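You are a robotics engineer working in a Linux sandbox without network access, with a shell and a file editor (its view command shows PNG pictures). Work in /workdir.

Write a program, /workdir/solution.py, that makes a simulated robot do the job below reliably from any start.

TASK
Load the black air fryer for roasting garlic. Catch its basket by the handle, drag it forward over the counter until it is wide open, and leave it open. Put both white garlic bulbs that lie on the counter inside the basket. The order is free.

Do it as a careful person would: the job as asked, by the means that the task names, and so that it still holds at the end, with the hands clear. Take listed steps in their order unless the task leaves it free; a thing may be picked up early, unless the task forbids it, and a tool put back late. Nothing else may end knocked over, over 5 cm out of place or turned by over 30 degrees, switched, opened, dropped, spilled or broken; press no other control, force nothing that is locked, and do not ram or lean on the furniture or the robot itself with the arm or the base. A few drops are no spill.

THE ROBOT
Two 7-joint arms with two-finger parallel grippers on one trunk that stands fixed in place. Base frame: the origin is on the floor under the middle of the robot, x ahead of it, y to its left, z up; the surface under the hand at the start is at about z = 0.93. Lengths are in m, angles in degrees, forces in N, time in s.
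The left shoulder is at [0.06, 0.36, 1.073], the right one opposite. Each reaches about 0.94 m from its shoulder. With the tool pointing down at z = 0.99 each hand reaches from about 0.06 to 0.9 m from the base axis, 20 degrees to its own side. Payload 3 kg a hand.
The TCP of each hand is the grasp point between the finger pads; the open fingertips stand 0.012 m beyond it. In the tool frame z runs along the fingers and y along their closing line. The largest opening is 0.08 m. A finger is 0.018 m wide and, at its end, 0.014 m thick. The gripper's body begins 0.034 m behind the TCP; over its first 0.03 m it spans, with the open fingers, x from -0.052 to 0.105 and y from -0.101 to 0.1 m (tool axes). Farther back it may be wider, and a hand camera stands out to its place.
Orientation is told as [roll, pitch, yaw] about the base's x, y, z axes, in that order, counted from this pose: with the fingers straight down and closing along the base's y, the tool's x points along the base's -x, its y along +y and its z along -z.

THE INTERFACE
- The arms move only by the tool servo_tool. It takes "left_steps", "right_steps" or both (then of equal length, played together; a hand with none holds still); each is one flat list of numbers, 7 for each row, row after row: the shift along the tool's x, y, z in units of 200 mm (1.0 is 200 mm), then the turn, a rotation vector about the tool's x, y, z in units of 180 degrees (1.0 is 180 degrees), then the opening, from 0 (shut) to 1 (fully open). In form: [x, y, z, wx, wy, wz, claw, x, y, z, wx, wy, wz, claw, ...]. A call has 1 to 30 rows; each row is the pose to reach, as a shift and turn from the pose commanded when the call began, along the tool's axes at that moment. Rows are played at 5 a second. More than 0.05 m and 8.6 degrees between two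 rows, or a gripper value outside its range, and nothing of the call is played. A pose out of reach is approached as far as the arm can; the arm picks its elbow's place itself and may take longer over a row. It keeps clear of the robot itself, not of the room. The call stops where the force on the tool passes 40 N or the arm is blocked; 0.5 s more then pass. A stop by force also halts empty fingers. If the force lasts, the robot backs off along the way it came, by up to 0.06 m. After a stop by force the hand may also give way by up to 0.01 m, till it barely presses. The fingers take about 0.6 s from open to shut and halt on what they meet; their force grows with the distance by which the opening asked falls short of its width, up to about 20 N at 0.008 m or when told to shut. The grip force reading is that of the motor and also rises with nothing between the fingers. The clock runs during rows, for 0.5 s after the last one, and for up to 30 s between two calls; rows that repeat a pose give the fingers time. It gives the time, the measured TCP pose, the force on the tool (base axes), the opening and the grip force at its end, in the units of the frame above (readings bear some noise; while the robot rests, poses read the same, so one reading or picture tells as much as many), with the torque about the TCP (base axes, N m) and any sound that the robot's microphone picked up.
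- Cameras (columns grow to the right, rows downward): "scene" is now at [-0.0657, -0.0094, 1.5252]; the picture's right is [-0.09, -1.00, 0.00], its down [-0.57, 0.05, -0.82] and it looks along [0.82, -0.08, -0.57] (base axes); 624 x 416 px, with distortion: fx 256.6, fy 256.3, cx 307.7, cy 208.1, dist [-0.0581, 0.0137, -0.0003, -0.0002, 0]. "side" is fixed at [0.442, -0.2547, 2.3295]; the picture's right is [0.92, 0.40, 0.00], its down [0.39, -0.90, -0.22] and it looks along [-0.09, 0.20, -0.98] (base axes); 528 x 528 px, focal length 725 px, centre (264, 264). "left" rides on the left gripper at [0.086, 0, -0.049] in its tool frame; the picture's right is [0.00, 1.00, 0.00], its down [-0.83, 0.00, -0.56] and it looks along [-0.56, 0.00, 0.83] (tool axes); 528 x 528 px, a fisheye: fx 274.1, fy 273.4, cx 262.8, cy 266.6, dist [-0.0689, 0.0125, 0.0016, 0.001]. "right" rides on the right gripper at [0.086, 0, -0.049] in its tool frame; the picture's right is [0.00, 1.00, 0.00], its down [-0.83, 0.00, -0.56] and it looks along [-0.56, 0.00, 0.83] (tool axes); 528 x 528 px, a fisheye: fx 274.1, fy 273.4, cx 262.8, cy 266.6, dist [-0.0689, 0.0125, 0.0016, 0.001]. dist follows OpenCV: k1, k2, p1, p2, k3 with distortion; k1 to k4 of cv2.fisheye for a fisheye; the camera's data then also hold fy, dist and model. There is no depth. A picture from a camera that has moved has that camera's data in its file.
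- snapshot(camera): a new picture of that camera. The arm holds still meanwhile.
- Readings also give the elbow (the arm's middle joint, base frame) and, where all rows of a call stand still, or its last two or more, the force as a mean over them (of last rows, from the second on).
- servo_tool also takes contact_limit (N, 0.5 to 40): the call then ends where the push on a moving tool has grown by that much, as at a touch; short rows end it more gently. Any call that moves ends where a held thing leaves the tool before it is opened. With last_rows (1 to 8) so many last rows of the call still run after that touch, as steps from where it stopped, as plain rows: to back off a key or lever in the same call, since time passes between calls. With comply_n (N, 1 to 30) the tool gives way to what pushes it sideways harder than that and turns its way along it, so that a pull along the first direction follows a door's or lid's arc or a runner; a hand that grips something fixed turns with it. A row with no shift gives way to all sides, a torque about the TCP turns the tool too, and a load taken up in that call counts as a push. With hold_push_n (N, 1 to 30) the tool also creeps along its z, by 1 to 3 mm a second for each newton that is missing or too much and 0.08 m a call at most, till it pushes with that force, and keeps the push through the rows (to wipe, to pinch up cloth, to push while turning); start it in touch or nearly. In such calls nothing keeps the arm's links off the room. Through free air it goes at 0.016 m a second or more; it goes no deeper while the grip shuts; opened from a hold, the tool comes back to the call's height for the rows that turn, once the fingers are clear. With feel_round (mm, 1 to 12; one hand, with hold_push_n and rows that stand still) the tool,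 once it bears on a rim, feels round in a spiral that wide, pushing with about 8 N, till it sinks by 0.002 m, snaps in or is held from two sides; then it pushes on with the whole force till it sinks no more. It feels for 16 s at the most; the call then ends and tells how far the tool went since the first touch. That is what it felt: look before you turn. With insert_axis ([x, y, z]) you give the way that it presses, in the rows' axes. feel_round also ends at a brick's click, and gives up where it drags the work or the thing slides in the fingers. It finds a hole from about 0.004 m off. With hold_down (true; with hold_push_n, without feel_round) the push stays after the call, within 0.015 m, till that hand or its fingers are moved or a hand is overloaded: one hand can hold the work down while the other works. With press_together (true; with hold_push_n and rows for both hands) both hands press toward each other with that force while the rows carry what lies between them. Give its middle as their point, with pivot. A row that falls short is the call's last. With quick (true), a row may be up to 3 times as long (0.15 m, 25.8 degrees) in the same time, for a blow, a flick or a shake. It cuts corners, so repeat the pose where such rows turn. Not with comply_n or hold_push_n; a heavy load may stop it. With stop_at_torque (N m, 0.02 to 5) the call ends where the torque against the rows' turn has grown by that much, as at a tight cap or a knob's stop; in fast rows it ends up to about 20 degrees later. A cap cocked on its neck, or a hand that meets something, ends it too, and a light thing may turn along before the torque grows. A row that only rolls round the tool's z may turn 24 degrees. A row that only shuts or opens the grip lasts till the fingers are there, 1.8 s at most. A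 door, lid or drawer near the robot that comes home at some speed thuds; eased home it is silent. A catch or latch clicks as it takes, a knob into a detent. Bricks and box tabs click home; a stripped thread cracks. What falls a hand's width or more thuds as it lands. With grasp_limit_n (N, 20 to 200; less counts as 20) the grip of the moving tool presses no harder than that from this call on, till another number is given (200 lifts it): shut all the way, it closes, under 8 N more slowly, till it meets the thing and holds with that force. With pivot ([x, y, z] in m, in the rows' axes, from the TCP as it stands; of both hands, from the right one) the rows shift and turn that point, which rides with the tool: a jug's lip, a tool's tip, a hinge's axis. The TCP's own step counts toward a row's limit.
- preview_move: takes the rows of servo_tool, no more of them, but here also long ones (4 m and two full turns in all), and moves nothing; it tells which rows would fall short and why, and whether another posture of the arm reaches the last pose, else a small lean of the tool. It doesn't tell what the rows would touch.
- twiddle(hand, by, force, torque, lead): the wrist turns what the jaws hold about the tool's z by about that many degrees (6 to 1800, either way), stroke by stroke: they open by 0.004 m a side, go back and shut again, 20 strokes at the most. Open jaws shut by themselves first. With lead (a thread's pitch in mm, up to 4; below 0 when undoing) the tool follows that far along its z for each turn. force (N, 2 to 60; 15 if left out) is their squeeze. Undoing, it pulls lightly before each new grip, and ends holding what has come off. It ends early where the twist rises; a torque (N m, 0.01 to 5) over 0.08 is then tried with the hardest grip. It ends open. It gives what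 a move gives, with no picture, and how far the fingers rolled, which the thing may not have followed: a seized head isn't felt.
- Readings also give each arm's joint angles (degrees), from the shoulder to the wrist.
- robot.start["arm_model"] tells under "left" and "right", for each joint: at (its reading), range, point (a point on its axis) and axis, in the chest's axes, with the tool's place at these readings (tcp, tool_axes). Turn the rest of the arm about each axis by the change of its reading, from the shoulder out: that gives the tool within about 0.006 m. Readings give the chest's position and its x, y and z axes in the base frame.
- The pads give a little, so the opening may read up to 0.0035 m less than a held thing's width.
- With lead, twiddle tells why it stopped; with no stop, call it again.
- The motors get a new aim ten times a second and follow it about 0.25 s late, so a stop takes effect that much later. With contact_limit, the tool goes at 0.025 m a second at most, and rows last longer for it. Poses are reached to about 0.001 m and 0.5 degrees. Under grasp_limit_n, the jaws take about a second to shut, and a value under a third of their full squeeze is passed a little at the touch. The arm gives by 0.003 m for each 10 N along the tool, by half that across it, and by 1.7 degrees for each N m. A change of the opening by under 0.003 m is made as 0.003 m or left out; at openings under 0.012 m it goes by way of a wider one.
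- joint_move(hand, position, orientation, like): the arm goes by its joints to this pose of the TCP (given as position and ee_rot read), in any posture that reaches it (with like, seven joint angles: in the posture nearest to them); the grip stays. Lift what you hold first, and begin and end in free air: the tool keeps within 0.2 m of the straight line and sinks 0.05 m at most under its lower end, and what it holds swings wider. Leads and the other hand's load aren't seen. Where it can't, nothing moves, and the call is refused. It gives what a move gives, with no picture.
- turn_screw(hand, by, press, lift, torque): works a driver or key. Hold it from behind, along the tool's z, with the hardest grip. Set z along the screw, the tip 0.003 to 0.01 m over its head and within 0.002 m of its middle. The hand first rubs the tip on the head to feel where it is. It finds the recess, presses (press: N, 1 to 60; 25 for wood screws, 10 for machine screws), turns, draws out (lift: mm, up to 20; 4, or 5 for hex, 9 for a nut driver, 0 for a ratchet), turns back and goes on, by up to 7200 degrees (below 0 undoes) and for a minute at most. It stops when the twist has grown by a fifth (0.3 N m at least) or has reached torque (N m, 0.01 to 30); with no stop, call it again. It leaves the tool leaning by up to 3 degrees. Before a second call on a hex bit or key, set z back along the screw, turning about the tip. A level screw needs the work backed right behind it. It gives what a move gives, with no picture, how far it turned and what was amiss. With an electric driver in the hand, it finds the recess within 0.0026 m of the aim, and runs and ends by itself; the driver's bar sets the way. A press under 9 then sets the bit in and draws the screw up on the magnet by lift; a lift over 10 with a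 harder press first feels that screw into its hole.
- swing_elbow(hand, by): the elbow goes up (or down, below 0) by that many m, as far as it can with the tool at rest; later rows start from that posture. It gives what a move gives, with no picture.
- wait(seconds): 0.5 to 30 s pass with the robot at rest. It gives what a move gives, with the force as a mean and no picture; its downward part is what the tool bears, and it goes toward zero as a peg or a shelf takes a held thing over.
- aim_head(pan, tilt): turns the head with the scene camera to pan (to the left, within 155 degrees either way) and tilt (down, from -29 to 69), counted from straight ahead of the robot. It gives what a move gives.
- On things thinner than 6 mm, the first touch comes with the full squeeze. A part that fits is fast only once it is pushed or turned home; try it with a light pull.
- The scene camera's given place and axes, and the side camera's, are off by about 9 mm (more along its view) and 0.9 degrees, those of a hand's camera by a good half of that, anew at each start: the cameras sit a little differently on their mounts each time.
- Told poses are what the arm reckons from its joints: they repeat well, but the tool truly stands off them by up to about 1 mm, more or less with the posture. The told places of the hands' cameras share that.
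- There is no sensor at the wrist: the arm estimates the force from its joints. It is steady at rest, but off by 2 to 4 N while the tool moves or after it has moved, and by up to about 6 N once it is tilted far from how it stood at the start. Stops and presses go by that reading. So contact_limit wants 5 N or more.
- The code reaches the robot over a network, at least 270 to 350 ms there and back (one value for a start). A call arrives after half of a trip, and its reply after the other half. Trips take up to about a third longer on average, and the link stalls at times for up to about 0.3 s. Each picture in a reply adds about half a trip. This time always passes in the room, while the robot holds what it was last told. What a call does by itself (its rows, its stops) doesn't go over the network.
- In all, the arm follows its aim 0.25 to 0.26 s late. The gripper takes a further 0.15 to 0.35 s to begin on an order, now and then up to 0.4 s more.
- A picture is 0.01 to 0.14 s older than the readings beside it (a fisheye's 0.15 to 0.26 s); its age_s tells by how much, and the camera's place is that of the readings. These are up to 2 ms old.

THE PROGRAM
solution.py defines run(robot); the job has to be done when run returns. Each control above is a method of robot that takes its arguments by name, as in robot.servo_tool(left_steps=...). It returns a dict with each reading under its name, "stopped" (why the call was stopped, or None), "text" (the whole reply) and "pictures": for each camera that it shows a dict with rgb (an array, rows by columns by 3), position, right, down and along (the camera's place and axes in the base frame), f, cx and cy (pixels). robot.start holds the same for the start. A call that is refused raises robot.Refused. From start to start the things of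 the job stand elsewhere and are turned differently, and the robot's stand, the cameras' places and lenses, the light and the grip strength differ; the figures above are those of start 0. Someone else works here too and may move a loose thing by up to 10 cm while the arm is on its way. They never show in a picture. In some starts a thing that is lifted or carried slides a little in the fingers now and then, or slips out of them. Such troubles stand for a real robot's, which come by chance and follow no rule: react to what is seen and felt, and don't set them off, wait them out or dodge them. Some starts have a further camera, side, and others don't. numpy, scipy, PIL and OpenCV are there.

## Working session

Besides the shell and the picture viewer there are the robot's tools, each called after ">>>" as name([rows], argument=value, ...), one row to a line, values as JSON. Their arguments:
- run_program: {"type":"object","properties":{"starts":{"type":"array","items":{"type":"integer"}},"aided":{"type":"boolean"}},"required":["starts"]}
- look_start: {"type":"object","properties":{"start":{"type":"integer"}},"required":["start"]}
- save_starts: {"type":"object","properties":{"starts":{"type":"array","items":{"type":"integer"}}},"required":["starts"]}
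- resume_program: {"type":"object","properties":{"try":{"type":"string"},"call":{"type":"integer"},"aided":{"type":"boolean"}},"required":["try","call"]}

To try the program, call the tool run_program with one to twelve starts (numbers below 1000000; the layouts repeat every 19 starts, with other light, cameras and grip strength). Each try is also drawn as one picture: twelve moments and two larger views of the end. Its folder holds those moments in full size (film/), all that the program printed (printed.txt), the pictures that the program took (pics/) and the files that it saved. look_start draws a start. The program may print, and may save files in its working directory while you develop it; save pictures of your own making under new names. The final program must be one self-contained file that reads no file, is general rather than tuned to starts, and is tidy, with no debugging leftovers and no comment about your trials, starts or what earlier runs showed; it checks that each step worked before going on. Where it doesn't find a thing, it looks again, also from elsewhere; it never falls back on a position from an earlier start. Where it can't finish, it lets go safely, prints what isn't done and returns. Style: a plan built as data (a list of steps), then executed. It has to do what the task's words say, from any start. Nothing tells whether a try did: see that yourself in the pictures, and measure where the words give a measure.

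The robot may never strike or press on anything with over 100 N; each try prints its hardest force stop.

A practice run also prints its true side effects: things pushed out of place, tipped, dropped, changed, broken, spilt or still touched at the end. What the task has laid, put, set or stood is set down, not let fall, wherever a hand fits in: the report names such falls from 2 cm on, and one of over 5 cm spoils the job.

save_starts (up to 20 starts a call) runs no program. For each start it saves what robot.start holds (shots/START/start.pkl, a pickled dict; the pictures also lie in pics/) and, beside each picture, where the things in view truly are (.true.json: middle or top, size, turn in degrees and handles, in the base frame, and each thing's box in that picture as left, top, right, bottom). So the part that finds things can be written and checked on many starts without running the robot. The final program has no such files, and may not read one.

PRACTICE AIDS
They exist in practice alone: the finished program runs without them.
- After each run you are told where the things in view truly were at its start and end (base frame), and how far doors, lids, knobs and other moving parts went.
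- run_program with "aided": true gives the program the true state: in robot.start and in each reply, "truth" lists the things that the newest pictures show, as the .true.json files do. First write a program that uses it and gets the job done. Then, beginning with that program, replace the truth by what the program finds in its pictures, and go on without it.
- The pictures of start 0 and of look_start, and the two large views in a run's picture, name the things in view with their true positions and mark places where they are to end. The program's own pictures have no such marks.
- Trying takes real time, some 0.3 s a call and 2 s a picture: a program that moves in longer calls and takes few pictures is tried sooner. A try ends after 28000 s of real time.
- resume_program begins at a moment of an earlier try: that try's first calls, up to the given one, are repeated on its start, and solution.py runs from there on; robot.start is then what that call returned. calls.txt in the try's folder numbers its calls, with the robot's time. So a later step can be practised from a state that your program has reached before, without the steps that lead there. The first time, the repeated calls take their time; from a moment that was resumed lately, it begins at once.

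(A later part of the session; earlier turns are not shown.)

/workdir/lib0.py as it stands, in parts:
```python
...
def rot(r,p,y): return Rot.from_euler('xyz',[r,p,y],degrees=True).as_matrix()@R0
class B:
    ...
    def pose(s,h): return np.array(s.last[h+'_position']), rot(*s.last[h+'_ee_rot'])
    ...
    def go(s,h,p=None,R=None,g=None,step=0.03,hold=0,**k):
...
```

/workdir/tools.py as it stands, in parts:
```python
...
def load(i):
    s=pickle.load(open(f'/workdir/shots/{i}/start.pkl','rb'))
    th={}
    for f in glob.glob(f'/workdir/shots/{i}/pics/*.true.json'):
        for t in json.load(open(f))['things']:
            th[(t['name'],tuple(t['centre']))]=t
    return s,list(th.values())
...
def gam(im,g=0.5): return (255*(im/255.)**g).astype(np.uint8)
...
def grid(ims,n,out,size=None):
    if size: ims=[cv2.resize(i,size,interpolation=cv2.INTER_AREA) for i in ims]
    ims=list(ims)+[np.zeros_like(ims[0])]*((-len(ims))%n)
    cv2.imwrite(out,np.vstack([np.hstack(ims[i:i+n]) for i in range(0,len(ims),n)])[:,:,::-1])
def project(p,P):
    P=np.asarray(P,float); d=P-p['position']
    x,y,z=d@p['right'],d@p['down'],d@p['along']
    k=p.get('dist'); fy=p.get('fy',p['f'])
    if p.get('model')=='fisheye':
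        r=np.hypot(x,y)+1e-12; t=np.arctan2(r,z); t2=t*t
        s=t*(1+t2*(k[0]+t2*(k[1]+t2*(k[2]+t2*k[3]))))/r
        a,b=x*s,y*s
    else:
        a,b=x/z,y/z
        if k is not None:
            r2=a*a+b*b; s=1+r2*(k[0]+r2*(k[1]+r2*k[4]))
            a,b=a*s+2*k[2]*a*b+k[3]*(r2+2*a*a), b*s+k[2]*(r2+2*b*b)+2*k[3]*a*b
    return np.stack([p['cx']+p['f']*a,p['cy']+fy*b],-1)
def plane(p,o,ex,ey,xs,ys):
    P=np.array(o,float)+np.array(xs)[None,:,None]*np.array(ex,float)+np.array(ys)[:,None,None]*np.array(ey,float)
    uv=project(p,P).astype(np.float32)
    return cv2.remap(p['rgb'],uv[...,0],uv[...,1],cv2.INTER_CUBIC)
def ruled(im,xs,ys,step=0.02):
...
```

>>> resume_program(try="002_start0", call=26, aided=true)

```text
start 0: the program ran to its end; ended at 174 s after 75 calls; force stops 0; side effects: none; picture: runs/005_start0/film.png
truly, at the start (base frame, m): air fryer basket middle [0.617, 0.05, 1.018], slid to 0.0 (shut 0.0, open 0.195); garlic bulb middle [0.38, 0.289, 0.957], turned 109.0 degrees; garlic bulb middle [0.396, -0.314, 0.957], turned -4.0 degrees; air fryer temperature dial middle [0.548, 0.095, 1.16], turned to 0.0 degrees (shut 0.0, open 270.0); rice cooker lid middle [0.633, -0.33, 1.145], turned -90.0 degrees; microwave time dial middle [0.453, 0.342, 1.087], turned to -0.0 degrees (shut 0.0, open 330.0); air fryer timer dial middle [0.548, 0.005, 1.16], turned to 0.0 degrees (shut 0.0, open 270.0); rice cooker middle [0.633, -0.33, 1.025], turned -90.0 degrees; rice cooker heat dial middle [0.503, -0.33, 0.982], turned to 210.0 degrees (shut 210.0, open 0.0); microwave start button middle [0.462, 0.319, 0.979], slid to -0.0 (shut 0.0, open 0.002); microwave stop button middle [0.462, 0.363, 0.979], slid to -0.0 (shut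 0.0, open 0.002); rice cooker plug middle [0.888, -0.18, 1.13], turned -90.0 degrees; rice cooker cord middle [0.826, -0.216, 0.972]; empanada middle [0.385, -0.45, 0.941], turned 90.0 degrees; microwave door middle [0.478, 0.586, 1.081], turned to 0.0 degrees (shut 0.0, open 100.0); air fryer cord middle [0.852, 0.229, 1.021]
truly, at the end (base frame, m): air fryer basket middle [0.423, 0.05, 1.018], slid to 0.1948 (shut 0.0, open 0.195); garlic bulb middle [0.38, 0.289, 0.957], turned 109.0 degrees; air fryer basket inside top [0.5, 0.05, 0.962], turned -90.0 degrees; garlic bulb middle [0.396, -0.314, 0.957], turned -4.0 degrees; air fryer temperature dial middle [0.548, 0.095, 1.16], turned to 0.0 degrees (shut 0.0, open 270.0); air fryer timer dial middle [0.548, 0.005, 1.16], turned to 0.0 degrees (shut 0.0, open 270.0); rice cooker lid middle [0.633, -0.33, 1.145], turned -90.0 degrees; rice cooker heat dial middle [0.503, -0.33, 0.982], turned to 210.0 degrees (shut 210.0, open 0.0); microwave time dial middle [0.453, 0.342, 1.087], turned to -0.0 degrees (shut 0.0, open 330.0); empanada middle [0.385, -0.45, 0.941], turned 90.0 degrees; microwave start button middle [0.462, 0.319, 0.979], slid to -0.0 (shut 0.0, open 0.002); rice cooker middle [0.633, -0.33, 1.025], turned -90.0 degrees; microwave stop button middle [0.462, 0.363, 0.979], slid to -0.0 (shut 0.0, open 0.002)
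truly, parts that move: air fryer basket slides from 0 (shut) to 195 (open) mm: 0 at the start, 0 to 195 on the way, 194.8 at the end; air fryer temperature dial turns from 0 (shut) to 270 (open) degrees: 0 at the start, 0 to 0 on the way, 0 at the end; microwave time dial turns from 0 (shut) to 330 (open) degrees: -0 at the start, -0 to -0 on the way, -0 at the end; air fryer timer dial turns from 0 (shut) to 270 (open) degrees: 0 at the start, 0 to 0 on the way, 0 at the end; rice cooker heat dial turns from 210 (shut) to 0 (open) degrees: 210 at the start, 210 to 210 on the way, 210 at the end; microwave start button slides from 0 (shut) to 2 (open) mm: -0 at the start, -0 to -0 on the way, -0 at the end; microwave stop button slides from 0 (shut) to 2 (open) mm: -0 at the start, -0 to -0 on the way, -0 at the end; microwave door turns from 0 (shut) to 100 (open) degrees: 0 at the start, 0 to 0 on the way, 0 at the end
-1.0, -2.1, 134.3, -21.1, 32.2, 52.1]
(0.228, 1.01, -20) [0.025, 0, 0] [0.2362 0.0002 1.0104] [0.1, -20.7, 0.1] [-0.7, 2.5, 1.0]  the force on the tool changed  [0.195] [37.0, 1.0, -2.5, 132.2, -22.7, 31.6, 52.4]
(0.228, 1.01, -20) [0, -0.015, 0] [ 0.2283 -0.006   1.0101] [-0.6, -19.7, 0.1] [-0.3, 2.3, 0.6]  the force on the tool changed  [0.1947] [37.3, 0.6, -1.8, 132.5, -20.7, 32.0, 51.7]
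(0.228, 1.01, -20) [0, 0.015, 0] [0.2278 0.0073 1.0101] [0.3, -20.2, 0.1] [0.0, -0.2, 0.5]  the force on the tool changed  [0.195] [36.7, -0.6, -2.3, 134.0, -22.3, 31.9, 52.0]
(0.226, 1.0, -15) [-0.025, 0, 0] [ 0.2165 -0.0001  1.0001] [0.2, -14.7, -0.4] [1.3, 0.4, 1.0]  the force on the tool changed  [0.195] [37.0, 0.6, -1.4, 132.6, -14.9, 35.7, 46.6]
(0.226, 1.0, -15) [0.025, 0, 0] [0.2456 0.0003 1.0003] [-0.4, -15.4, 0.2] [-1.5, 2.5, 2.0] : the force on the tool changed [0.195] [35.9, 4.0, -2.0, 128.7, -14.2, 35.1, 44.9]
(0.229, 0.988, -15) [-0.025, 0, 0] [0.2166 0.0005 0.9883] [0.2, -15.0, -0.3] [1.4, 0.8, 1.1]  the force on the tool changed  [0.195] [36.6, 1.6, -1.1, 133.4, -15.7, 33.7, 47.5]
(0.229, 0.988, -15) [0.025, 0, 0] [ 0.2449 -0.0002  0.9878] [0.1, -15.2, 0.1] [-0.1, 1.2, 0.5] : the force on the tool changed [0.195] [35.5, 5.2, -1.6, 128.9, -15.0, 34.1, 45.6]
(0.229, 0.988, -15) [0, -0.015, 0] [ 0.2287 -0.005   0.9869] [-0.4, -15.1, -0.2] [0.5, 3.2, 0.2]  the force on the tool changed  [0.1949] [36.0, 3.7, -0.9, 131.2, -15.0, 33.4, 46.6]
(0.229, 0.988, -15) [0, 0.015, 0] [0.2291 0.0073 0.9886] [0.2, -14.7, 0.1] [0.8, 0.1, 1.5]  the force on the tool changed  [0.195] [35.4, 2.6, -1.3, 132.0, -14.9, 34.2, 45.8]
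(0.216, 0.988, -5) [-0.025, 0, 0] [0.2079 0.0001 0.9875] [-0.3, -4.8, 0.2] [1.8, -0.9, 0.4]  the force on the tool changed  [0.195] [35.1, 3.1, 0.3, 129.0, -3.8, 43.9, 38.2]
(0.216, 0.988, -5) [0.025, 0, 0] [ 0.2254 -0.0002  0.9883] [0.1, -5.7, -0.3] [-1.4, 1.5, 0.0]  the force on the tool changed  [0.195] [34.5, 5.1, 0.0, 126.4, -4.7, 44.0, 37.5]
(0.208, 0.988, 0) [-0.025, 0, 0] [0.2029 0.0006 0.9877] [0.2, 0.0, 0.1] [1.1, -0.6, 2.5]  the force on the tool changed  [0.195] [34.4, 4.1, 0.8, 126.5, -0.3, 49.5, 35.5]
(0.208, 0.988, 0) [0.025, 0, 0] [ 0.2135 -0.0007  0.9879] [-0.3, 0.0, 0.1] [0.9, -0.3, 1.8]  the force on the tool changed  [0.195] [33.9, 5.5, 0.6, 124.8, 0.2, 49.6, 34.5]
(0.208, 0.988, 0) [0, 0, -0.03] [0.2084 0.0005 0.9741] [0.2, 0.0, 0.1] [0.3, 1.2, 2.0] : the force on the tool changed [0.1948] [34.0, 6.1, 0.8, 126.2, -0.3, 47.8, 35.1]
```

```bash
cd /workdir; cat runs/005_start0/printed.txt | cut -c1-220
```

```text
(0.225, 1.085, -28) [-0.025, 0, 0] [ 0.2193 -0.0004  1.085 ] [0.0, -28.1, 0.2] [2.4, -0.1, 1.0]  the force on the tool changed  [0.195] [41.3, -8.8, -4.4, 133.6, -30.1, 35.8, 58.6]
(0.225, 1.085, -28) [0.025, 0, 0] [ 0.2333 -0.0005  1.0854] [-0.1, -28.2, -0.2] [-0.9, 1.6, 2.0]  the force on the tool changed  [0.195] [40.8, -7.0, -5.0, 131.8, -29.6, 35.1, 56.9]
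(0.23, 1.07, -32) [-0.025, 0, 0] [ 0.2225 -0.0001  1.0708] [0.0, -31.9, 0.4] [1.2, 1.8, 1.6]  the force on the tool changed  [0.195] [39.3, -7.7, -3.2, 135.4, -38.1, 31.4, 65.8]
(0.23, 1.07, -32) [0.025, 0, 0] [ 0.2384 -0.001   1.0692] [0.0, -32.5, -0.1] [-0.7, 1.5, 0.9]  the force on the tool changed  [0.195] [38.6, -5.6, -3.7, 133.6, -38.5, 30.0, 64.9]
(0.232, 1.055, -35) [-0.025, 0, 0] [0.2225 0.0004 1.0551] [-0.3, -35.1, 0.2] [2.3, 0.8, 1.0]  the force on the tool changed  [0.195] [37.4, -6.7, -2.2, 137.2, -46.7, 27.2, 73.3]
(0.232, 1.055, -35) [0.025, 0, 0] [0.2412 0.0004 1.0552] [0.2, -35.2, -0.1] [0.2, 1.4, 0.8]  the force on the tool changed  [0.195] [36.7, -4.2, -2.7, 134.5, -46.3, 27.0, 71.7]
(0.23, 1.04, -30) [-0.025, 0, 0] [0.2226 0.0007 1.0398] [-0.3, -30.1, 0.1] [2.5, 0.5, 1.6]  the force on the tool changed  [0.195] [37.8, -4.9, -2.6, 136.6, -37.9, 28.0, 65.8]
(0.23, 1.04, -30) [0.025, 0, 0] [ 0.2356 -0.0003  1.0401] [0.2, -30.2, -0.2] [0.5, 0.9, 1.4]  the force on the tool changed  [0.195] [37.3, -3.1, -2.8, 134.5, -37.9, 28.2, 64.9]
(0.23, 1.04, -30) [0, -0.015, 0] [ 0.2304 -0.0075  1.04  ] [-0.1, -29.7, -0.1] [0.1, 2.9, 2.2]  the force on the tool changed  [0.1944] [37.7, -3.0, -2.2, 134.4, -36.8, 28.7, 64.9]
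(0.23, 1.04, -30) [0, 0.015, 0] [0.2289 0.0073 1.0395] [0.1, -30.2, 0.2] [0.7, -0.5, 1.5]  the force on the tool changed  [0.1944] [36.9, -4.5, -2.7, 136.4, -38.1, 27.9, 65.3]
(0.229, 1.025, -26) [-0.025, 0, 0] [0.222  0.0002 1.0249] [0.1, -26.0, 0.4] [2.2, 0.5, 0.4]  the force on the tool changed  [0.195] [37.6, -3.0, -2.2, 135.7, -31.8, 29.5, 61.3]
(0.229, 1.025, -26) [0.025, 0, 0] [0.2368 0.0002 1.025 ] [0.0, -26.3, -0.2] [-1.2, 1.4, 0.0]  the force on the tool changed  [0.195] [37.0, -1.2, -2.7, 133.9, -31.2, 28.7, 59.2]
(0.228, 1.01, -20) [-0.025, 0, 0] [ 0.2192 -0.0002  1.01  ] [-0.2, -19.5, 0.2] [2.3, -0.1, 1.4]  the force on the tool changed  [0.195] [37.7, -1.0, -2.1, 134.3, -21.1, 32.2, 52.1]
(0.228, 1.01, -20) [0.025, 0, 0] [0.2362 0.0002 1.0104] [0.1, -20.7, 0.1] [-0.7, 2.5, 1.0]  the force on the tool changed  [0.195] [37.0, 1.0, -2.5, 132.2, -22.7, 31.6, 52.4]
(0.228, 1.01, -20) [0, -0.015, 0] [ 0.2283 -0.006   1.0101] [-0.6, -19.7, 0.1] [-0.3, 2.3, 0.6]  the force on the tool changed  [0.1947] [37.3, 0.6, -1.8, 132.5, -20.7, 32.0, 51.7]
(0.228, 1.01, -20) [0, 0.015, 0] [0.2278 0.0073 1.0101] [0.3, -20.2, 0.1] [0.0, -0.2, 0.5]  the force on the tool changed  [0.195] [36.7, -0.6, -2.3, 134.0, -22.3, 31.9, 52.0]
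(0.226, 1.0, -15) [-0.025, 0, 0] [ 0.2165 -0.0001  1.0001] [0.2, -14.7, -0.4] [1.3, 0.4, 1.0]  the force on the tool changed  [0.195] [37.0, 0.6, -1.4, 132.6, -14.9, 35.7, 46.6]
(0.226, 1.0, -15) [0.025, 0, 0] [0.2456 0.0003 1.0003] [-0.4, -15.4, 0.2] [-1.5, 2.5, 2.0] : the force on the tool changed [0.195] [35.9, 4.0, -2.0, 128.7, -14.2, 35.1, 44.9]
(0.229, 0.988, -15) [-0.025, 0, 0] [0.2166 0.0005 0.9883] [0.2, -15.0, -0.3] [1.4, 0.8, 1.1]  the force on the tool changed  [0.195] [36.6, 1.6, -1.1, 133.4, -15.7, 33.7, 47.5]
(0.229, 0.988, -15) [0.025, 0, 0] [ 0.2449 -0.0002  0.9878] [0.1, -15.2, 0.1] [-0.1, 1.2, 0.5] : the force on the tool changed [0.195] [35.5, 5.2, -1.6, 128.9, -15.0, 34.1, 45.6]
(0.229, 0.988, -15) [0, -0.015, 0] [ 0.2287 -0.005   0.9869] [-0.4, -15.1, -0.2] [0.5, 3.2, 0.2]  the force on the tool changed  [0.1949] [36.0, 3.7, -0.9, 131.2, -15.0, 33.4, 46.6]
(0.229, 0.988, -15) [0, 0.015, 0] [0.2291 0.0073 0.9886] [0.2, -14.7, 0.1] [0.8, 0.1, 1.5]  the force on the tool changed  [0.195] [35.4, 2.6, -1.3, 132.0, -14.9, 34.2, 45.8]
(0.216, 0.988, -5) [-0.025, 0, 0] [0.2079 0.0001 0.9875] [-0.3, -4.8, 0.2] [1.8, -0.9, 0.4]  the force on the tool changed  [0.195] [35.1, 3.1, 0.3, 129.0, -3.8, 43.9, 38.2]
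(0.216, 0.988, -5) [0.025, 0, 0] [ 0.2254 -0.0002  0.9883] [0.1, -5.7, -0.3] [-1.4, 1.5, 0.0]  the force on the tool changed  [0.195] [34.5, 5.1, 0.0, 126.4, -4.7, 44.0, 37.5]
(0.208, 0.988, 0) [-0.025, 0, 0] [0.2029 0.0006 0.9877] [0.2, 0.0, 0.1] [1.1, -0.6, 2.5]  the force on the tool changed  [0.195] [34.4, 4.1, 0.8, 126.5, -0.3, 49.5, 35.5]
(0.208, 0.988, 0) [0.025, 0, 0] [ 0.2135 -0.0007  0.9879] [-0.3, 0.0, 0.1] [0.9, -0.3, 1.8]  the force on the tool changed  [0.195] [33.9, 5.5, 0.6, 124.8, 0.2, 49.6, 34.5]
(0.208, 0.988, 0) [0, 0, -0.03] [0.2084 0.0005 0.9741] [0.2, 0.0, 0.1] [0.3, 1.2, 2.0] : the force on the tool changed [0.1948] [34.0, 6.1, 0.8, 126.2, -0.3, 47.8, 35.1]
```

```bash
cd /workdir; cat lib0.py > solution.py; cat >> solution.py <<'E'
import io,contextlib
def run(robot):
    b=B(robot); D={'start':robot.start}
    def both(t):
        rows={}
        ns=[len(b.rows(h,p,R,1.))//7 for h,(p,R) in t.items()]; n=max(ns)
        for h,(p,R) in t.items():
            p0,Ra=b.pose(h); d=Ra.T@(np.array(p)-p0); w=Rot.from_matrix(Ra.T@R).as_rotvec(degrees=True)
            rows[h+'_steps']=[float(v) for i in range(1,n+1) for v in [*(d*i/n/0.2),*(w*i/n/180),1.]]
            rows[h+'_steps']+=rows[h+'_steps'][-7:]*2
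        b.last=robot.servo_tool(**rows)
        if b.last['stopped']: print('STOP',b.last['stopped'])
    def snap(c,name):
        L=robot.snapshot(camera=c); D[name]=dict(pic=L['pictures'][c],truth=L.get('truth'),read={k:v for k,v in b.last.items() if k not in('pictures','truth')})
    def q(*a,**k):
        with contextlib.redirect_stdout(io.StringIO()): L=b.go(*a,hold=2,**k)
        if L['stopped']: print('STOP',L['stopped'])
    S={'left':1,'right':-1}
    both({h:([0.30,b.pose(h)[0][1],max(1.22,b.pose(h)[0][2])],rot(0,0,0)) for h in S})
    both({h:([0.30,0.45*s,1.22],rot(0,0,0)) for h,s in S.items()})
    robot.aim_head(pan=0,tilt=45); snap('scene','scene')
    T=D['scene']['truth']
    H=np.array([t for t in T if t['name']=='air fryer basket'][0]['handles'][0])
    G=[np.array(t['centre']) for t in T if t['name']=='garlic bulb']
    for k,(dx,y,z,t,yaw) in enumerate([(-.17,.33,1.15,0,35),(-.17,.2,1.15,0,-35),(-.17,.22,1.10,-20,0)]):
        both({h:([H[0]+dx,y*s,z],rot(0,t,yaw*s)) for h,s in S.items()})
        for h in S: snap(h,f'cal_{h}{k}')
    both({h:([0.30,0.45*s,1.22],rot(0,0,0)) for h,s in S.items()})
    q('right',H+[-0.14,0,0.12],rot(0,-20,0)); snap('right','fry0')
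    q('right',H+[-0.07,0,0.07],rot(0,-35,0)); snap('right','fry1')
    q('right',H+[-0.14,0,0.12],rot(0,-20,0))
    q('right',[0.30,-0.45,1.22],rot(0,0,0))
    for i,g in enumerate(G):
        h='left' if g[1]>H[1] else 'right'
        v=[min(g[0]+0.03,H[0]-0.14),g[1],1.15]
        q(h,v,rot(0,0,0)); snap(h,f'g{i}a')
        q(h,g+[-0.025,0,0.07],rot(0,-20,0)); snap(h,f'g{i}b')
        q(h,v,rot(0,0,0))
        q(h,[0.30,0.45*S[h],1.22],rot(0,0,0))
    pickle.dump(D,open('data.pkl','wb'))
E
```

```text
(no output)
```

>>> run_program(starts=[1,4,5,6], aided=true)

```text
start 1: the program ran to its end; ended at 62 s after 32 calls; force stops 0; side effects: none; picture: runs/006_start1/film.png
truly, at the start (base frame, m): air fryer basket middle [0.667, 0.0, 1.018], slid to 0.0 (shut 0.0, open 0.195); garlic bulb middle [0.412, 0.17, 0.957], turned -178.0 degrees; garlic bulb middle [0.317, -0.205, 0.957], turned -177.0 degrees; air fryer temperature dial middle [0.598, 0.045, 1.16], turned to 0.0 degrees (shut 0.0, open 270.0); microwave time dial middle [0.503, 0.292, 1.087], turned to -0.0 degrees (shut 0.0, open 330.0); air fryer timer dial middle [0.598, -0.045, 1.16], turned to 0.0 degrees (shut 0.0, open 270.0); microwave start button middle [0.512, 0.269, 0.979], slid to -0.0 (shut 0.0, open 0.002); rice cooker lid middle [0.683, -0.38, 1.145], turned -90.0 degrees; microwave stop button middle [0.512, 0.314, 0.979], slid to -0.0 (shut 0.0, open 0.002); rice cooker heat dial middle [0.553, -0.38, 0.982], turned to 210.0 degrees (shut 210.0, open 0.0); rice cooker middle [0.683, -0.38, 1.025], turned -90.0 degrees; microwave door middle [0.528, 0.536, 1.081], turned to 0.0 degrees (shut 0.0, open 100.0); rice cooker plug middle [0.938, -0.23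, 1.13], turned -90.0 degrees; rice cooker cord middle [0.876, -0.266, 0.972]
truly, at the end (base frame, m): air fryer basket middle [0.667, 0.0, 1.018], slid to 0.0 (shut 0.0, open 0.195); garlic bulb middle [0.436, 0.243, 0.957], turned -177.0 degrees; garlic bulb middle [0.317, -0.205, 0.957], turned -177.0 degrees; microwave door middle [0.528, 0.536, 1.081], turned to 0.0 degrees (shut 0.0, open 100.0); microwave time dial middle [0.503, 0.292, 1.087], turned to -0.0 degrees (shut 0.0, open 330.0); bread roll middle [0.38, 0.58, 0.953]; empanada middle [0.395, -0.575, 0.941], turned 90.0 degrees; microwave stop button middle [0.512, 0.314, 0.979], slid to -0.0 (shut 0.0, open 0.002); rice cooker heat dial middle [0.553, -0.38, 0.982], turned to 210.0 degrees (shut 210.0, open 0.0); microwave start button middle [0.512, 0.269, 0.979], slid to -0.0 (shut 0.0, open 0.002); bread roll middle [0.39, 0.69, 0.953]; rice cooker lid middle [0.683, -0.38, 1.145], turned -90.0 degrees; rice cooker middle [0.683, -0.38, 1.025], turned -90.0 degrees
truly, parts that move: air fryer basket slides from 0 (shut) to 195 (open) mm: 0 at the start, 0 to 0 on the way, 0 at the end; air fryer temperature dial turns from 0 (shut) to 270 (open) degrees: 0 at the start, 0 to 0 on the way, 0 at the end; microwave time dial turns from 0 (shut) to 330 (open) degrees: -0 at the start, -0 to -0 on the way, -0 at the end; air fryer timer dial turns from 0 (shut) to 270 (open) degrees: 0 at the start, 0 to 0 on the way, 0 at the end; microwave start button slides from 0 (shut) to 2 (open) mm: -0 at the start, -0 to -0 on the way, -0 at the end; microwave stop button slides from 0 (shut) to 2 (open) mm: -0 at the start, -0 to -0 on the way, -0 at the end; rice cooker heat dial turns from 210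 (shut) to 0 (open) degrees: 210 at the start, 210 to 210 on the way, 210 at the end; microwave door turns from 0 (shut) to 100 (open) degrees: 0 at the start, 0 to 0 on the way, 0 at the end

start 4: the program ran to its end; ended at 63 s after 32 calls; force stops 0; side effects: none; picture: runs/006_start4/film.png
truly, at the start (base frame, m): air fryer basket middle [0.717, 0.1, 1.018], slid to 0.0 (shut 0.0, open 0.195); garlic bulb middle [0.488, 0.243, 0.957], turned 73.0 degrees; garlic bulb middle [0.378, -0.299, 0.957], turned -172.0 degrees; microwave time dial middle [0.552, 0.392, 1.087], turned to -0.0 degrees (shut 0.0, open 330.0); air fryer timer dial middle [0.648, 0.055, 1.16], turned to 0.0 degrees (shut 0.0, open 270.0); air fryer temperature dial middle [0.648, 0.145, 1.16], turned to 0.0 degrees (shut 0.0, open 270.0); microwave start button middle [0.562, 0.37, 0.979], slid to -0.0 (shut 0.0, open 0.002); microwave stop button middle [0.562, 0.414, 0.979], slid to -0.0 (shut 0.0, open 0.002); rice cooker lid middle [0.733, -0.28, 1.145], turned -90.0 degrees; rice cooker heat dial middle [0.603, -0.28, 0.982], turned to 210.0 degrees (shut 210.0, open 0.0); microwave door middle [0.578, 0.636, 1.081], turned to 0.0 degrees (shut 0.0, open 100.0); rice cooker middle [0.733, -0.28, 1.025], turned -90.0 degrees; bread roll middle [0.43, 0.68, 0.953]; microwave turntable middle [0.758, 0.628, 0.978], turned to 0.0 degrees (shut 0.0, open 90.0)
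truly, at the end (base frame, m): air fryer basket middle [0.717, 0.1, 1.018], slid to 0.0 (shut 0.0, open 0.195); garlic bulb middle [0.488, 0.243, 0.957], turned 73.0 degrees; garlic bulb middle [0.453, -0.281, 0.957], turned -167.0 degrees; microwave time dial middle [0.552, 0.392, 1.087], turned to -0.0 degrees (shut 0.0, open 330.0); empanada middle [0.445, -0.456, 0.941], turned 90.0 degrees; microwave stop button middle [0.562, 0.414, 0.979], slid to -0.0 (shut 0.0, open 0.002); microwave door middle [0.578, 0.636, 1.081], turned to 0.0 degrees (shut 0.0, open 100.0); microwave start button middle [0.562, 0.37, 0.979], slid to -0.0 (shut 0.0, open 0.002); bread roll middle [0.43, 0.68, 0.953]; rice cooker heat dial middle [0.603, -0.28, 0.982], turned to 210.0 degrees (shut 210.0, open 0.0)
truly, parts that move: air fryer basket slides from 0 (shut) to 195 (open) mm: 0 at the start, 0 to 0 on the way, 0 at the end; microwave time dial turns from 0 (shut) to 330 (open) degrees: -0 at the start, -0 to -0 on the way, -0 at the end; air fryer timer dial turns from 0 (shut) to 270 (open) degrees: 0 at the start, 0 to 0 on the way, 0 at the end; air fryer temperature dial turns from 0 (shut) to 270 (open) degrees: 0 at the start, 0 to 0 on the way, 0 at the end; microwave start button slides from 0 (shut) to 2 (open) mm: -0 at the start, -0 to -0 on the way, -0 at the end; microwave stop button slides from 0 (shut) to 2 (open) mm: -0 at the start, -0 to -0 on the way, -0 at the end; rice cooker heat dial turns from 210 (shut) to 0 (open) degrees: 210 at the start, 210 to 210 on the way, 210 at the end; microwave door turns from 0 (shut) to 100 (open) degrees: 0 at the start, 0 to 0 on the way, 0 at the end

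start 5: the program ran to its end; ended at 60 s after 32 calls; force stops 0; side effects: none; picture: runs/006_start5/film.png
truly, at the start (base frame, m): air fryer basket middle [0.717, 0.1, 1.018], slid to 0.0 (shut 0.0, open 0.195); garlic bulb middle [0.493, 0.518, 0.957], turned 86.0 degrees; garlic bulb middle [0.388, 0.308, 0.957], turned -170.0 degrees; air fryer timer dial middle [0.648, 0.055, 1.16], turned to 0.0 degrees (shut 0.0, open 270.0); microwave time dial middle [0.552, 0.392, 1.087], turned to -0.0 degrees (shut 0.0, open 330.0); air fryer temperature dial middle [0.648, 0.145, 1.16], turned to 0.0 degrees (shut 0.0, open 270.0); microwave start button middle [0.562, 0.37, 0.979], slid to -0.0 (shut 0.0, open 0.002); microwave stop button middle [0.562, 0.414, 0.979], slid to -0.0 (shut 0.0, open 0.002); microwave door middle [0.578, 0.636, 1.081], turned to 0.0 degrees (shut 0.0, open 100.0); rice cooker lid middle [0.733, -0.28, 1.145], turned -90.0 degrees; empanada middle [0.445, -0.239, 0.941], turned 90.0 degrees; bread roll middle [0.43, 0.68, 0.953]; rice cooker heat dial middle [0.603, -0.28, 0.982], turned to 210.0 degrees (shut 210.0, open 0.0); rice cooker middle [0.733, -0.28, 1.025], turned -90.0 degrees
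truly, at the end (base frame, m): air fryer basket middle [0.717, 0.1, 1.018], slid to 0.0 (shut 0.0, open 0.195); garlic bulb middle [0.489, 0.442, 0.957], turned 87.0 degrees; garlic bulb middle [0.388, 0.308, 0.957], turned -170.0 degrees; microwave time dial middle [0.552, 0.392, 1.087], turned to -0.0 degrees (shut 0.0, open 330.0); microwave stop button middle [0.562, 0.414, 0.979], slid to -0.0 (shut 0.0, open 0.002); microwave door middle [0.578, 0.636, 1.081], turned to 0.0 degrees (shut 0.0, open 100.0); microwave start button middle [0.562, 0.37, 0.979], slid to -0.0 (shut 0.0, open 0.002); bread roll middle [0.43, 0.68, 0.953]; empanada middle [0.445, -0.239, 0.941], turned 90.0 degrees; rice cooker heat dial middle [0.603, -0.28, 0.982], turned to 210.0 degrees (shut 210.0, open 0.0)
truly, parts that move: air fryer basket slides from 0 (shut) to 195 (open) mm: 0 at the start, 0 to 0 on the way, 0 at the end; air fryer timer dial turns from 0 (shut) to 270 (open) degrees: 0 at the start, 0 to 0 on the way, 0 at the end; microwave time dial turns from 0 (shut) to 330 (open) degrees: -0 at the start, -0 to -0 on the way, -0 at the end; air fryer temperature dial turns from 0 (shut) to 270 (open) degrees: 0 at the start, 0 to 0 on the way, 0 at the end; microwave start button slides from 0 (shut) to 2 (open) mm: -0 at the start, -0 to -0 on the way, -0 at the end; microwave stop button slides from 0 (shut) to 2 (open) mm: -0 at the start, -0 to -0 on the way, -0 at the end; microwave door turns from 0 (shut) to 100 (open) degrees: 0 at the start, 0 to 0 on the way, 0 at the end; rice cooker heat dial turns from 210 (shut) to 0 (open) degrees: 210 at the start, 210 to 210 on the way, 210 at the end

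start 6: the program ran to its end; ended at 63 s after 32 calls; force stops 0; side effects: none; picture: runs/006_start6/film.png
truly, at the start (base frame, m): air fryer basket middle [0.667, 0.05, 1.018], slid to 0.0 (shut 0.0, open 0.195); garlic bulb middle [0.332, 0.197, 0.957], turned 19.0 degrees; garlic bulb middle [0.346, 0.09, 0.957], turned -167.0 degrees; air fryer timer dial middle [0.598, 0.005, 1.16], turned to 0.0 degrees (shut 0.0, open 270.0); microwave time dial middle [0.503, 0.342, 1.087], turned to -0.0 degrees (shut 0.0, open 330.0); air fryer temperature dial middle [0.598, 0.095, 1.16], turned to 0.0 degrees (shut 0.0, open 270.0); microwave start button middle [0.512, 0.32, 0.979], slid to -0.0 (shut 0.0, open 0.002); microwave stop button middle [0.512, 0.364, 0.979], slid to -0.0 (shut 0.0, open 0.002); microwave door middle [0.528, 0.586, 1.081], turned to 0.0 degrees (shut 0.0, open 100.0); rice cooker lid middle [0.683, -0.33, 1.145], turned -90.0 degrees; rice cooker heat dial middle [0.553, -0.33, 0.982], turned to 210.0 degrees (shut 210.0, open 0.0); bread roll middle [0.38, 0.63, 0.953]; rice cooker middle [0.683, -0.33, 1.025], turned -90.0 degrees
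truly, at the end (base frame, m): air fryer basket middle [0.667, 0.05, 1.018], slid to 0.0 (shut 0.0, open 0.195); garlic bulb middle [0.332, 0.197, 0.957], turned 19.0 degrees; garlic bulb middle [0.346, 0.09, 0.957], turned -167.0 degrees; microwave time dial middle [0.503, 0.342, 1.087], turned to -0.0 degrees (shut 0.0, open 330.0); empanada middle [0.395, -0.403, 0.941], turned 90.0 degrees; microwave door middle [0.528, 0.586, 1.081], turned to 0.0 degrees (shut 0.0, open 100.0); bread roll middle [0.38, 0.63, 0.953]; microwave stop button middle [0.512, 0.364, 0.979], slid to -0.0 (shut 0.0, open 0.002); microwave start button middle [0.512, 0.32, 0.979], slid to -0.0 (shut 0.0, open 0.002); rice cooker heat dial middle [0.553, -0.33, 0.982], turned to 210.0 degrees (shut 210.0, open 0.0); bread roll middle [0.39, 0.74, 0.953]; rice cooker lid middle [0.683, -0.33, 1.145], turned -90.0 degrees
truly, parts that move: air fryer basket slides from 0 (shut) to 195 (open) mm: 0 at the start, 0 to 0 on the way, 0 at the end; air fryer timer dial turns from 0 (shut) to 270 (open) degrees: 0 at the start, 0 to 0 on the way, 0 at the end; microwave time dial turns from 0 (shut) to 330 (open) degrees: -0 at the start, -0 to -0 on the way, -0 at the end; air fryer temperature dial turns from 0 (shut) to 270 (open) degrees: 0 at the start, 0 to 0 on the way, 0 at the end; microwave start button slides from 0 (shut) to 2 (open) mm: -0 at the start, -0 to -0 on the way, -0 at the end; microwave stop button slides from 0 (shut) to 2 (open) mm: -0 at the start, -0 to -0 on the way, -0 at the end; microwave door turns from 0 (shut) to 100 (open) degrees: 0 at the start, 0 to 0 on the way, 0 at the end; rice cooker heat dial turns from 210 (shut) to 0 (open) degrees: 210 at the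 start, 210 to 210 on the way, 210 at the end
```

```bash
cd /workdir; python3 -c "
from tools import *
for s in (1,4,5,6):
    D=pickle.load(open(f'runs/006_start{s}/data.pkl','rb'))
    print(s)
    for k,v in D.items():
        if k!='start': print('  ',k,v['read']['time_s'],[t['centre'][:2] for t in v['truth'] if t['name']=='garlic bulb'],end=';')
    print()
D=pickle.load(open('runs/006_start1/data.pkl','rb'))
grid([D[k]['pic']['rgb'] for k in D if k not in('start','scene')],4,'v/a.png',(390,390))
"
```

```text
1
   scene 5.8 [[0.412, 0.17], [0.317, -0.205]];   cal_left0 10.4 [[0.412, 0.17], [0.317, -0.205]];   cal_right0 10.4 [[0.412, 0.17], [0.317, -0.205]];   cal_left1 15.2 [[0.412, 0.17], [0.317, -0.205]];   cal_right1 15.2 [[0.412, 0.17], [0.317, -0.205]];   cal_left2 19.0 [[0.412, 0.17], [0.317, -0.205]];   cal_right2 19.0 [[0.412, 0.17], [0.317, -0.205]];   fry0 27.7 [[0.412, 0.17], [0.317, -0.205]];   fry1 30.1 [[0.412, 0.17], [0.317, -0.205]];   g0a 40.5 [[0.412, 0.17], [0.317, -0.205]];   g0b 43.2 [[0.436, 0.243], [0.317, -0.205]];   g1a 52.5 [[0.436, 0.243], [0.317, -0.205]];   g1b 55.8 [[0.436, 0.243], [0.317, -0.205]];
4
   scene 6.4 [[0.488, 0.243], [0.378, -0.299]];   cal_left0 11.1 [[0.488, 0.243], [0.378, -0.299]];   cal_right0 11.1 [[0.488, 0.243], [0.378, -0.299]];   cal_left1 16.0 [[0.488, 0.243], [0.378, -0.299]];   cal_right1 16.0 [[0.488, 0.243], [0.378, -0.299]];   cal_left2 19.7 [[0.488, 0.243], [0.378, -0.299]];   cal_right2 19.7 [[0.488, 0.243], [0.378, -0.299]];   fry0 29.4 [[0.488, 0.243], [0.378, -0.299]];   fry1 31.7 [[0.488, 0.243], [0.378, -0.299]];   g0a 42.4 [[0.488, 0.243], [0.378, -0.299]];   g0b 45.2 [[0.488, 0.243], [0.378, -0.299]];   g1a 53.8 [[0.488, 0.243], [0.378, -0.299]];   g1b 57.1 [[0.488, 0.243], [0.453, -0.281]];
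5
   scene 6.7 [[0.493, 0.518], [0.388, 0.308]];   cal_left0 11.4 [[0.493, 0.518], [0.388, 0.308]];   cal_right0 11.4 [[0.493, 0.518], [0.388, 0.308]];   cal_left1 15.9 [[0.493, 0.518], [0.388, 0.308]];   cal_right1 15.9 [[0.493, 0.518], [0.388, 0.308]];   cal_left2 19.4 [[0.493, 0.518], [0.388, 0.308]];   cal_right2 19.4 [[0.493, 0.518], [0.388, 0.308]];   fry0 28.7 [[0.493, 0.518], [0.388, 0.308]];   fry1 31.0 [[0.493, 0.518], [0.388, 0.308]];   g0a 41.1 [[0.493, 0.518], [0.388, 0.308]];   g0b 43.8 [[0.489, 0.442], [0.388, 0.308]];   g1a 51.6 [[0.489, 0.442], [0.388, 0.308]];   g1b 54.7 [[0.489, 0.442], [0.388, 0.308]];
6
   scene 6.5 [[0.332, 0.197], [0.346, 0.09]];   cal_left0 10.9 [[0.332, 0.197], [0.346, 0.09]];   cal_right0 10.9 [[0.332, 0.197], [0.346, 0.09]];   cal_left1 15.5 [[0.332, 0.197], [0.346, 0.09]];   cal_right1 15.5 [[0.332, 0.197], [0.346, 0.09]];   cal_left2 19.1 [[0.332, 0.197], [0.346, 0.09]];   cal_right2 19.1 [[0.332, 0.197], [0.346, 0.09]];   fry0 27.9 [[0.332, 0.197], [0.346, 0.09]];   fry1 30.2 [[0.332, 0.197], [0.346, 0.09]];   g0a 40.4 [[0.332, 0.197], [0.346, 0.09]];   g0b 43.6 [[0.332, 0.197], [0.346, 0.09]];   g1a 53.1 [[0.332, 0.197], [0.346, 0.09]];   g1b 55.9 [[0.332, 0.197], [0.346, 0.09]];
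```

View /workdir/v/a.png

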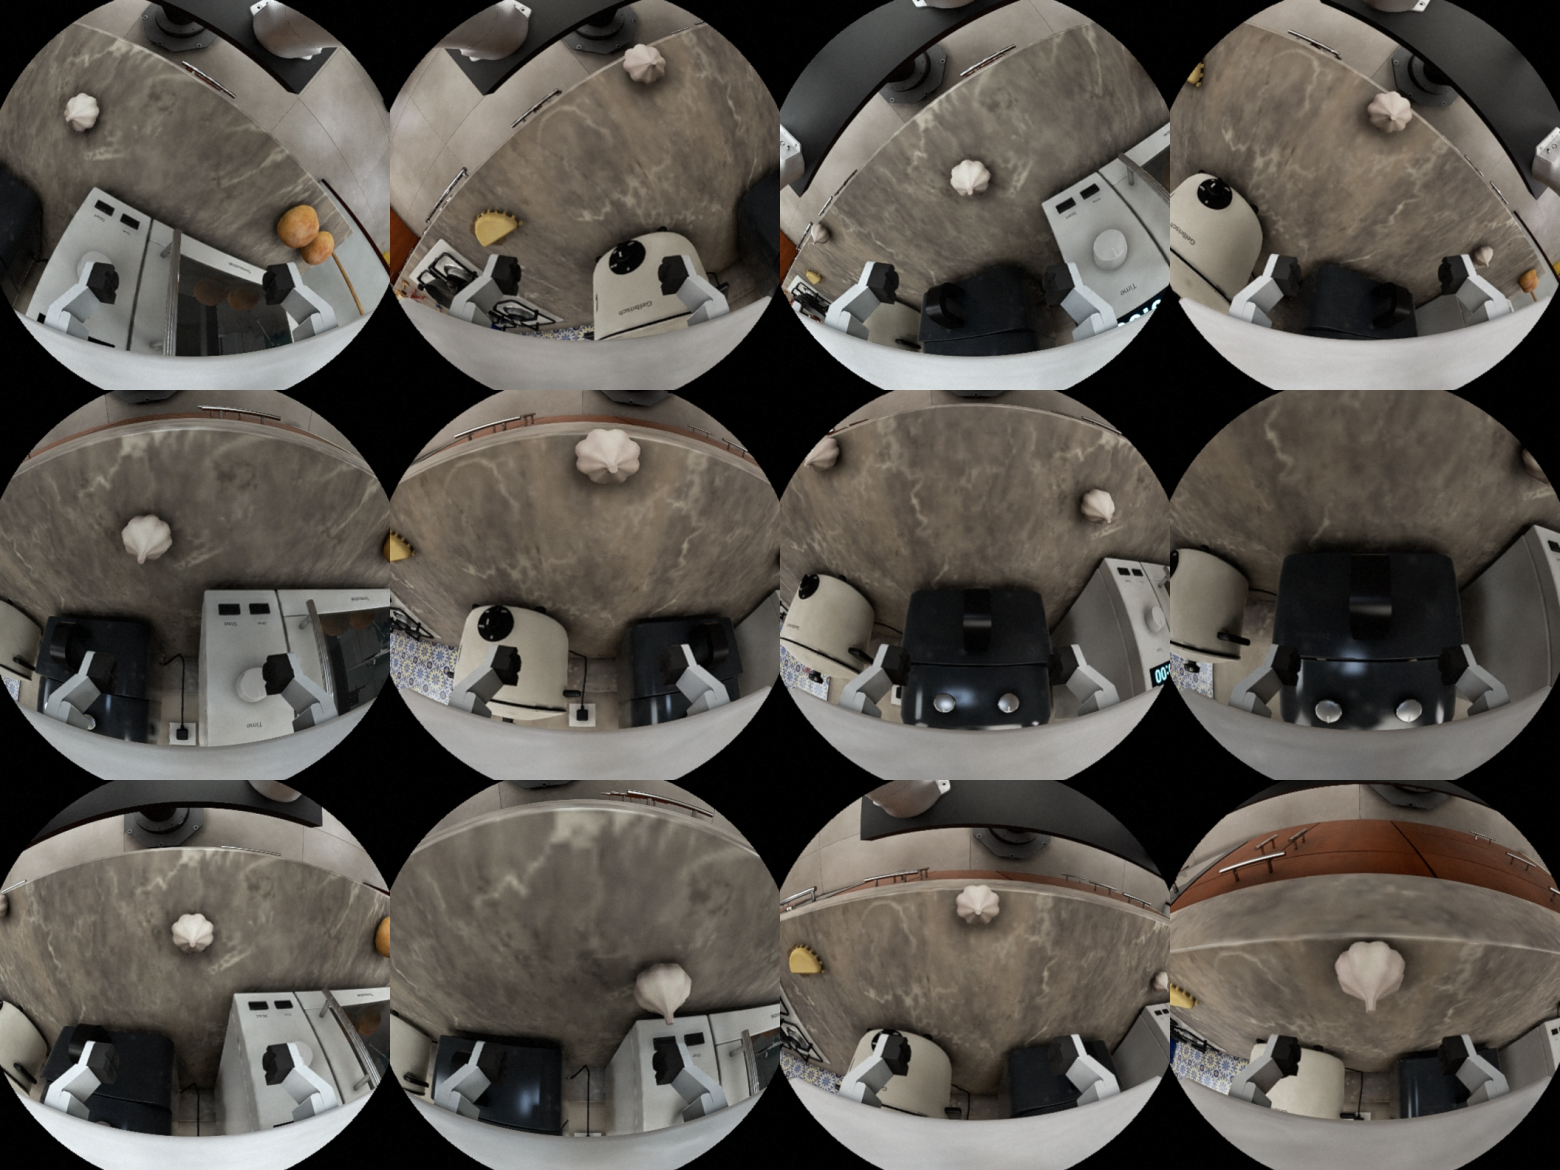

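```bash
cd /workdir; cat > vis.py <<'E'
import cv2
import numpy as np
from scipy import ndimage
from scipy.optimize import least_squares, minimize
from scipy.spatial.transform import Rotation

COUNTER_Z = 0.93


def mounted(position, axes, mount):
    """A camera's place and axes after a small shift and turn on its mount."""
    return position + axes @ mount[:3], axes @ Rotation.from_rotvec(mount[3:]).as_matrix()


class View:
    """One picture, with the means to read it at points of the room."""

    def __init__(self, picture, mount=np.zeros(6)):
        self.picture = picture
        self.on_hand = picture.get("model") == "fisheye"
        axes = np.column_stack([picture["right"], picture["down"], picture["along"]])
        self.position, self.axes = mounted(np.array(picture["position"], float), axes, mount)
        self.colour = np.log(cv2.GaussianBlur(picture["rgb"].astype(np.float32), (0, 0), 0.7) + 12)
        self.light = self.colour.mean(2)

    def project(self, points):
        """Pixel columns and rows of the points, and which of them the camera can see."""
        pic = self.picture
        x, y, z = np.moveaxis((points - self.position) @ self.axes, -1, 0)
        k = pic.get("dist", np.zeros(5))
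        side = np.hypot(x, y) + 1e-9
        angle = np.arctan2(side, z)
        seen = angle < 1.0
        if self.on_hand:
            a2 = angle ** 2
            scale = angle * (1 + a2 * (k[0] + a2 * (k[1] + a2 * (k[2] + a2 * k[3])))) / side
            a, b = x * scale, y * scale
            seen &= (b < 0.24) | ((b < 0.55) & (np.abs(a) < 0.25))      # the fingers hide the rest
        else:
            a, b = x / np.maximum(z, 1e-3), y / np.maximum(z, 1e-3)
            r2 = a * a + b * b
            scale = 1 + r2 * (k[0] + r2 * (k[1] + r2 * k[4]))
            a, b = (a * scale + 2 * k[2] * a * b + k[3] * (r2 + 2 * a * a),
                    b * scale + 2 * k[3] * a * b + k[2] * (r2 + 2 * b * b))
        u, v = pic["cx"] + pic["f"] * a, pic["cy"] + pic.get("fy", pic["f"]) * b
        rows, cols = self.light.shape
        return u, v, seen & (u > 1) & (v > 1) & (u < cols - 2) & (v < rows - 2)

    def read(self, points, layer=None):
        """Log brightness (or another layer of the picture) at the points; NaN where unseen."""
        u, v, seen = self.project(points)
        values = ndimage.map_coordinates(self.light if layer is None else layer, [v, u], order=1, mode="nearest")
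        return np.where(seen, values, np.nan)


def lattice(xs, ys, z):
    x, y = np.meshgrid(xs, ys, indexing="ij")
    return np.stack([x, y, np.full_like(x, z)], -1)


def counter_matches(first, second, grid):
    """Pairs of counter points at which two views show the same patch of marble."""
    half, reach = 14, 10
    maps = []
    for view in (first, second):
        top = view.read(grid)
        plain = np.nan_to_num(top, nan=np.nanmedian(top)).astype(np.float32)
        maps.append((plain - cv2.GaussianBlur(plain, (0, 0), 5), np.isfinite(top)))
    (a, seen_a), (b, seen_b) = maps
    pairs, edge = [], half + reach
    for i in range(edge, a.shape[0] - edge, 8):
        for j in range(edge, a.shape[1] - edge, 8):
            patch = np.s_[i - half:i + half + 1, j - half:j + half + 1]
            around = np.s_[i - edge:i + edge + 1, j - edge:j + edge + 1]
            if not (seen_a[patch].all() and seen_b[around].all()) or np.abs(a[patch]).max() > 0.3:
                continue
            fit = cv2.matchTemplate(b[around], a[patch], cv2.TM_CCOEFF_NORMED)
            m, n = np.unravel_index(fit.argmax(), fit.shape)
            if fit[m, n] < 0.65 or not (0 < m < 2 * reach and 0 < n < 2 * reach):
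                continue
            shift = [at - reach + (lo - hi) / (2 * (lo + hi - 2 * fit[m, n]) - 1e-9)
                     for at, lo, hi in ((m, fit[m - 1, n], fit[m + 1, n]), (n, fit[m, n - 1], fit[m, n + 1]))]
            step_i, step_j = grid[1, 0] - grid[0, 0], grid[0, 1] - grid[0, 0]
            pairs.append((grid[i, j], grid[i, j] + shift[0] * step_i + shift[1] * step_j))
    return np.array(pairs).reshape(-1, 2, 3)


def fit_mount(views, grid):
    """How a hand camera sits on its mount, from views of the flat counter; None if too little matches."""
    links = [(a, b, counter_matches(a, b, grid)) for i, a in enumerate(views) for b in views[:i]]

    def on_counter(view, points, mount):
        position, axes = mounted(view.position, view.axes, mount)
        rays = (points - view.position) @ view.axes @ axes.T
        return position[:2] + rays[:, :2] * (COUNTER_Z - position[2]) / rays[:, 2:]

    def misfit(mount):
        gaps = [on_counter(a, p[:, 0], mount) - on_counter(b, p[:, 1], mount) for a, b, p in links]
        return np.concatenate(gaps).ravel()

    prior = 0.0005 / np.array([0.004] * 3 + [0.008] * 3)
    mount = np.zeros(6)
    for tolerance in (0.004, 0.0007):
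        mount = least_squares(lambda m: np.r_[misfit(m), m * prior], mount, loss="cauchy",
                              f_scale=tolerance, x_scale=0.004).x
    agreeing = (np.linalg.norm(misfit(mount).reshape(-1, 2), axis=1) < 0.0015).sum()
    print([len(l[2]) for l in links], agreeing, np.median(np.abs(misfit(mount))).round(5))
    return mount if agreeing >= 40 else None
E
cat > t_cal.py <<'E'
from tools import *
from vis import *
import time
np.set_printoptions(suppress=True,precision=4)
ims=[]
for f in sorted(glob.glob('runs/006*/data.pkl')):
    D=pickle.load(open(f,'rb'))
    H=np.array([t for t in D['scene']['truth'] if t['name']=='air fryer basket'][0]['handles'][0])
    D['H']=H; D['mount']={}
    for h,s in (('left',1),('right',-1)):
        t=time.time()
        V=[View(D[f'cal_{h}{k}']['pic']) for k in range(3)]
        g=lattice(np.arange(H[0]-.29,H[0]+.02,.002),s*.26+np.arange(-.25,.25,.002),COUNTER_Z)
        m=fit_mount(V,g); D['mount'][h]=m
        print(f,h,m[:3]*1000,np.degrees(m[3:]),round(time.time()-t,2))
    pickle.dump(D,open(f.replace('data','data2'),'wb'))
    for k,x0 in (('fry0',0.065),('fry1',0.065)):
        v=View(D[k]['pic'],D['mount']['right']); p=dict(v.picture); p['position']=v.position; p['right'],p['down'],p['along']=v.axes.T; p['rgb']=gam(p['rgb'],.5)
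        xs=np.arange(0.16,-0.16,-0.00062); ys=np.arange(1.22,0.90,-0.00062)
        if len(ims)<4: ims.append(ruled(plane(p,[H[0]+x0,H[1],0],[0,1,0],[0,0,1],xs,ys),xs,ys))
p=dict(D['scene']['pic']); p['rgb']=gam(p['rgb'],.5); ims.append(ruled(plane(p,[H[0]+x0,H[1],0],[0,1,0],[0,0,1],xs,ys),xs,ys))
ims.append(cv2.resize(D['scene']['pic']['rgb'],ims[0].shape[1::-1]))
grid(ims,3,'v/a.png')
E
python3 t_cal.py
```

```text
[153, 168, 175] 474 0.00014
runs/006_start1/data.pkl left [ 1.9159 -2.9959  2.3947] [-0.0512  0.4132 -0.1156] 0.19
[214, 215, 215] 643 0.00013
runs/006_start1/data.pkl right [-2.5313  1.0389 -5.5329] [ 0.5039 -0.0189 -0.5644] 0.22
[162, 148, 178] 483 0.00014
runs/006_start4/data.pkl left [-3.9239 -0.4447  4.6984] [-0.3072 -0.4852  0.4068] 0.17
[176, 177, 217] 555 0.00011
runs/006_start4/data.pkl right [-1.7678  1.5205 -2.4698] [ 0.2852  0.151  -0.5007] 0.19
[182, 181, 214] 564 0.00012
runs/006_start5/data.pkl left [-1.907  -0.3522  5.5186] [-0.027   0.1255 -0.3839] 0.21
[144, 149, 174] 464 0.00015
runs/006_start5/data.pkl right [-1.9423  3.02   -7.1775] [-0.4232  0.0792 -0.3283] 0.18
[182, 190, 184] 541 0.00014
runs/006_start6/data.pkl left [-2.8704  4.3654 -0.7567] [-0.2392 -0.7168  0.2625] 0.2
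[172, 189, 215] 555 0.00013
runs/006_start6/data.pkl right [-0.984   2.6525  1.3505] [-0.3905  0.0406  0.1906] 0.2
```

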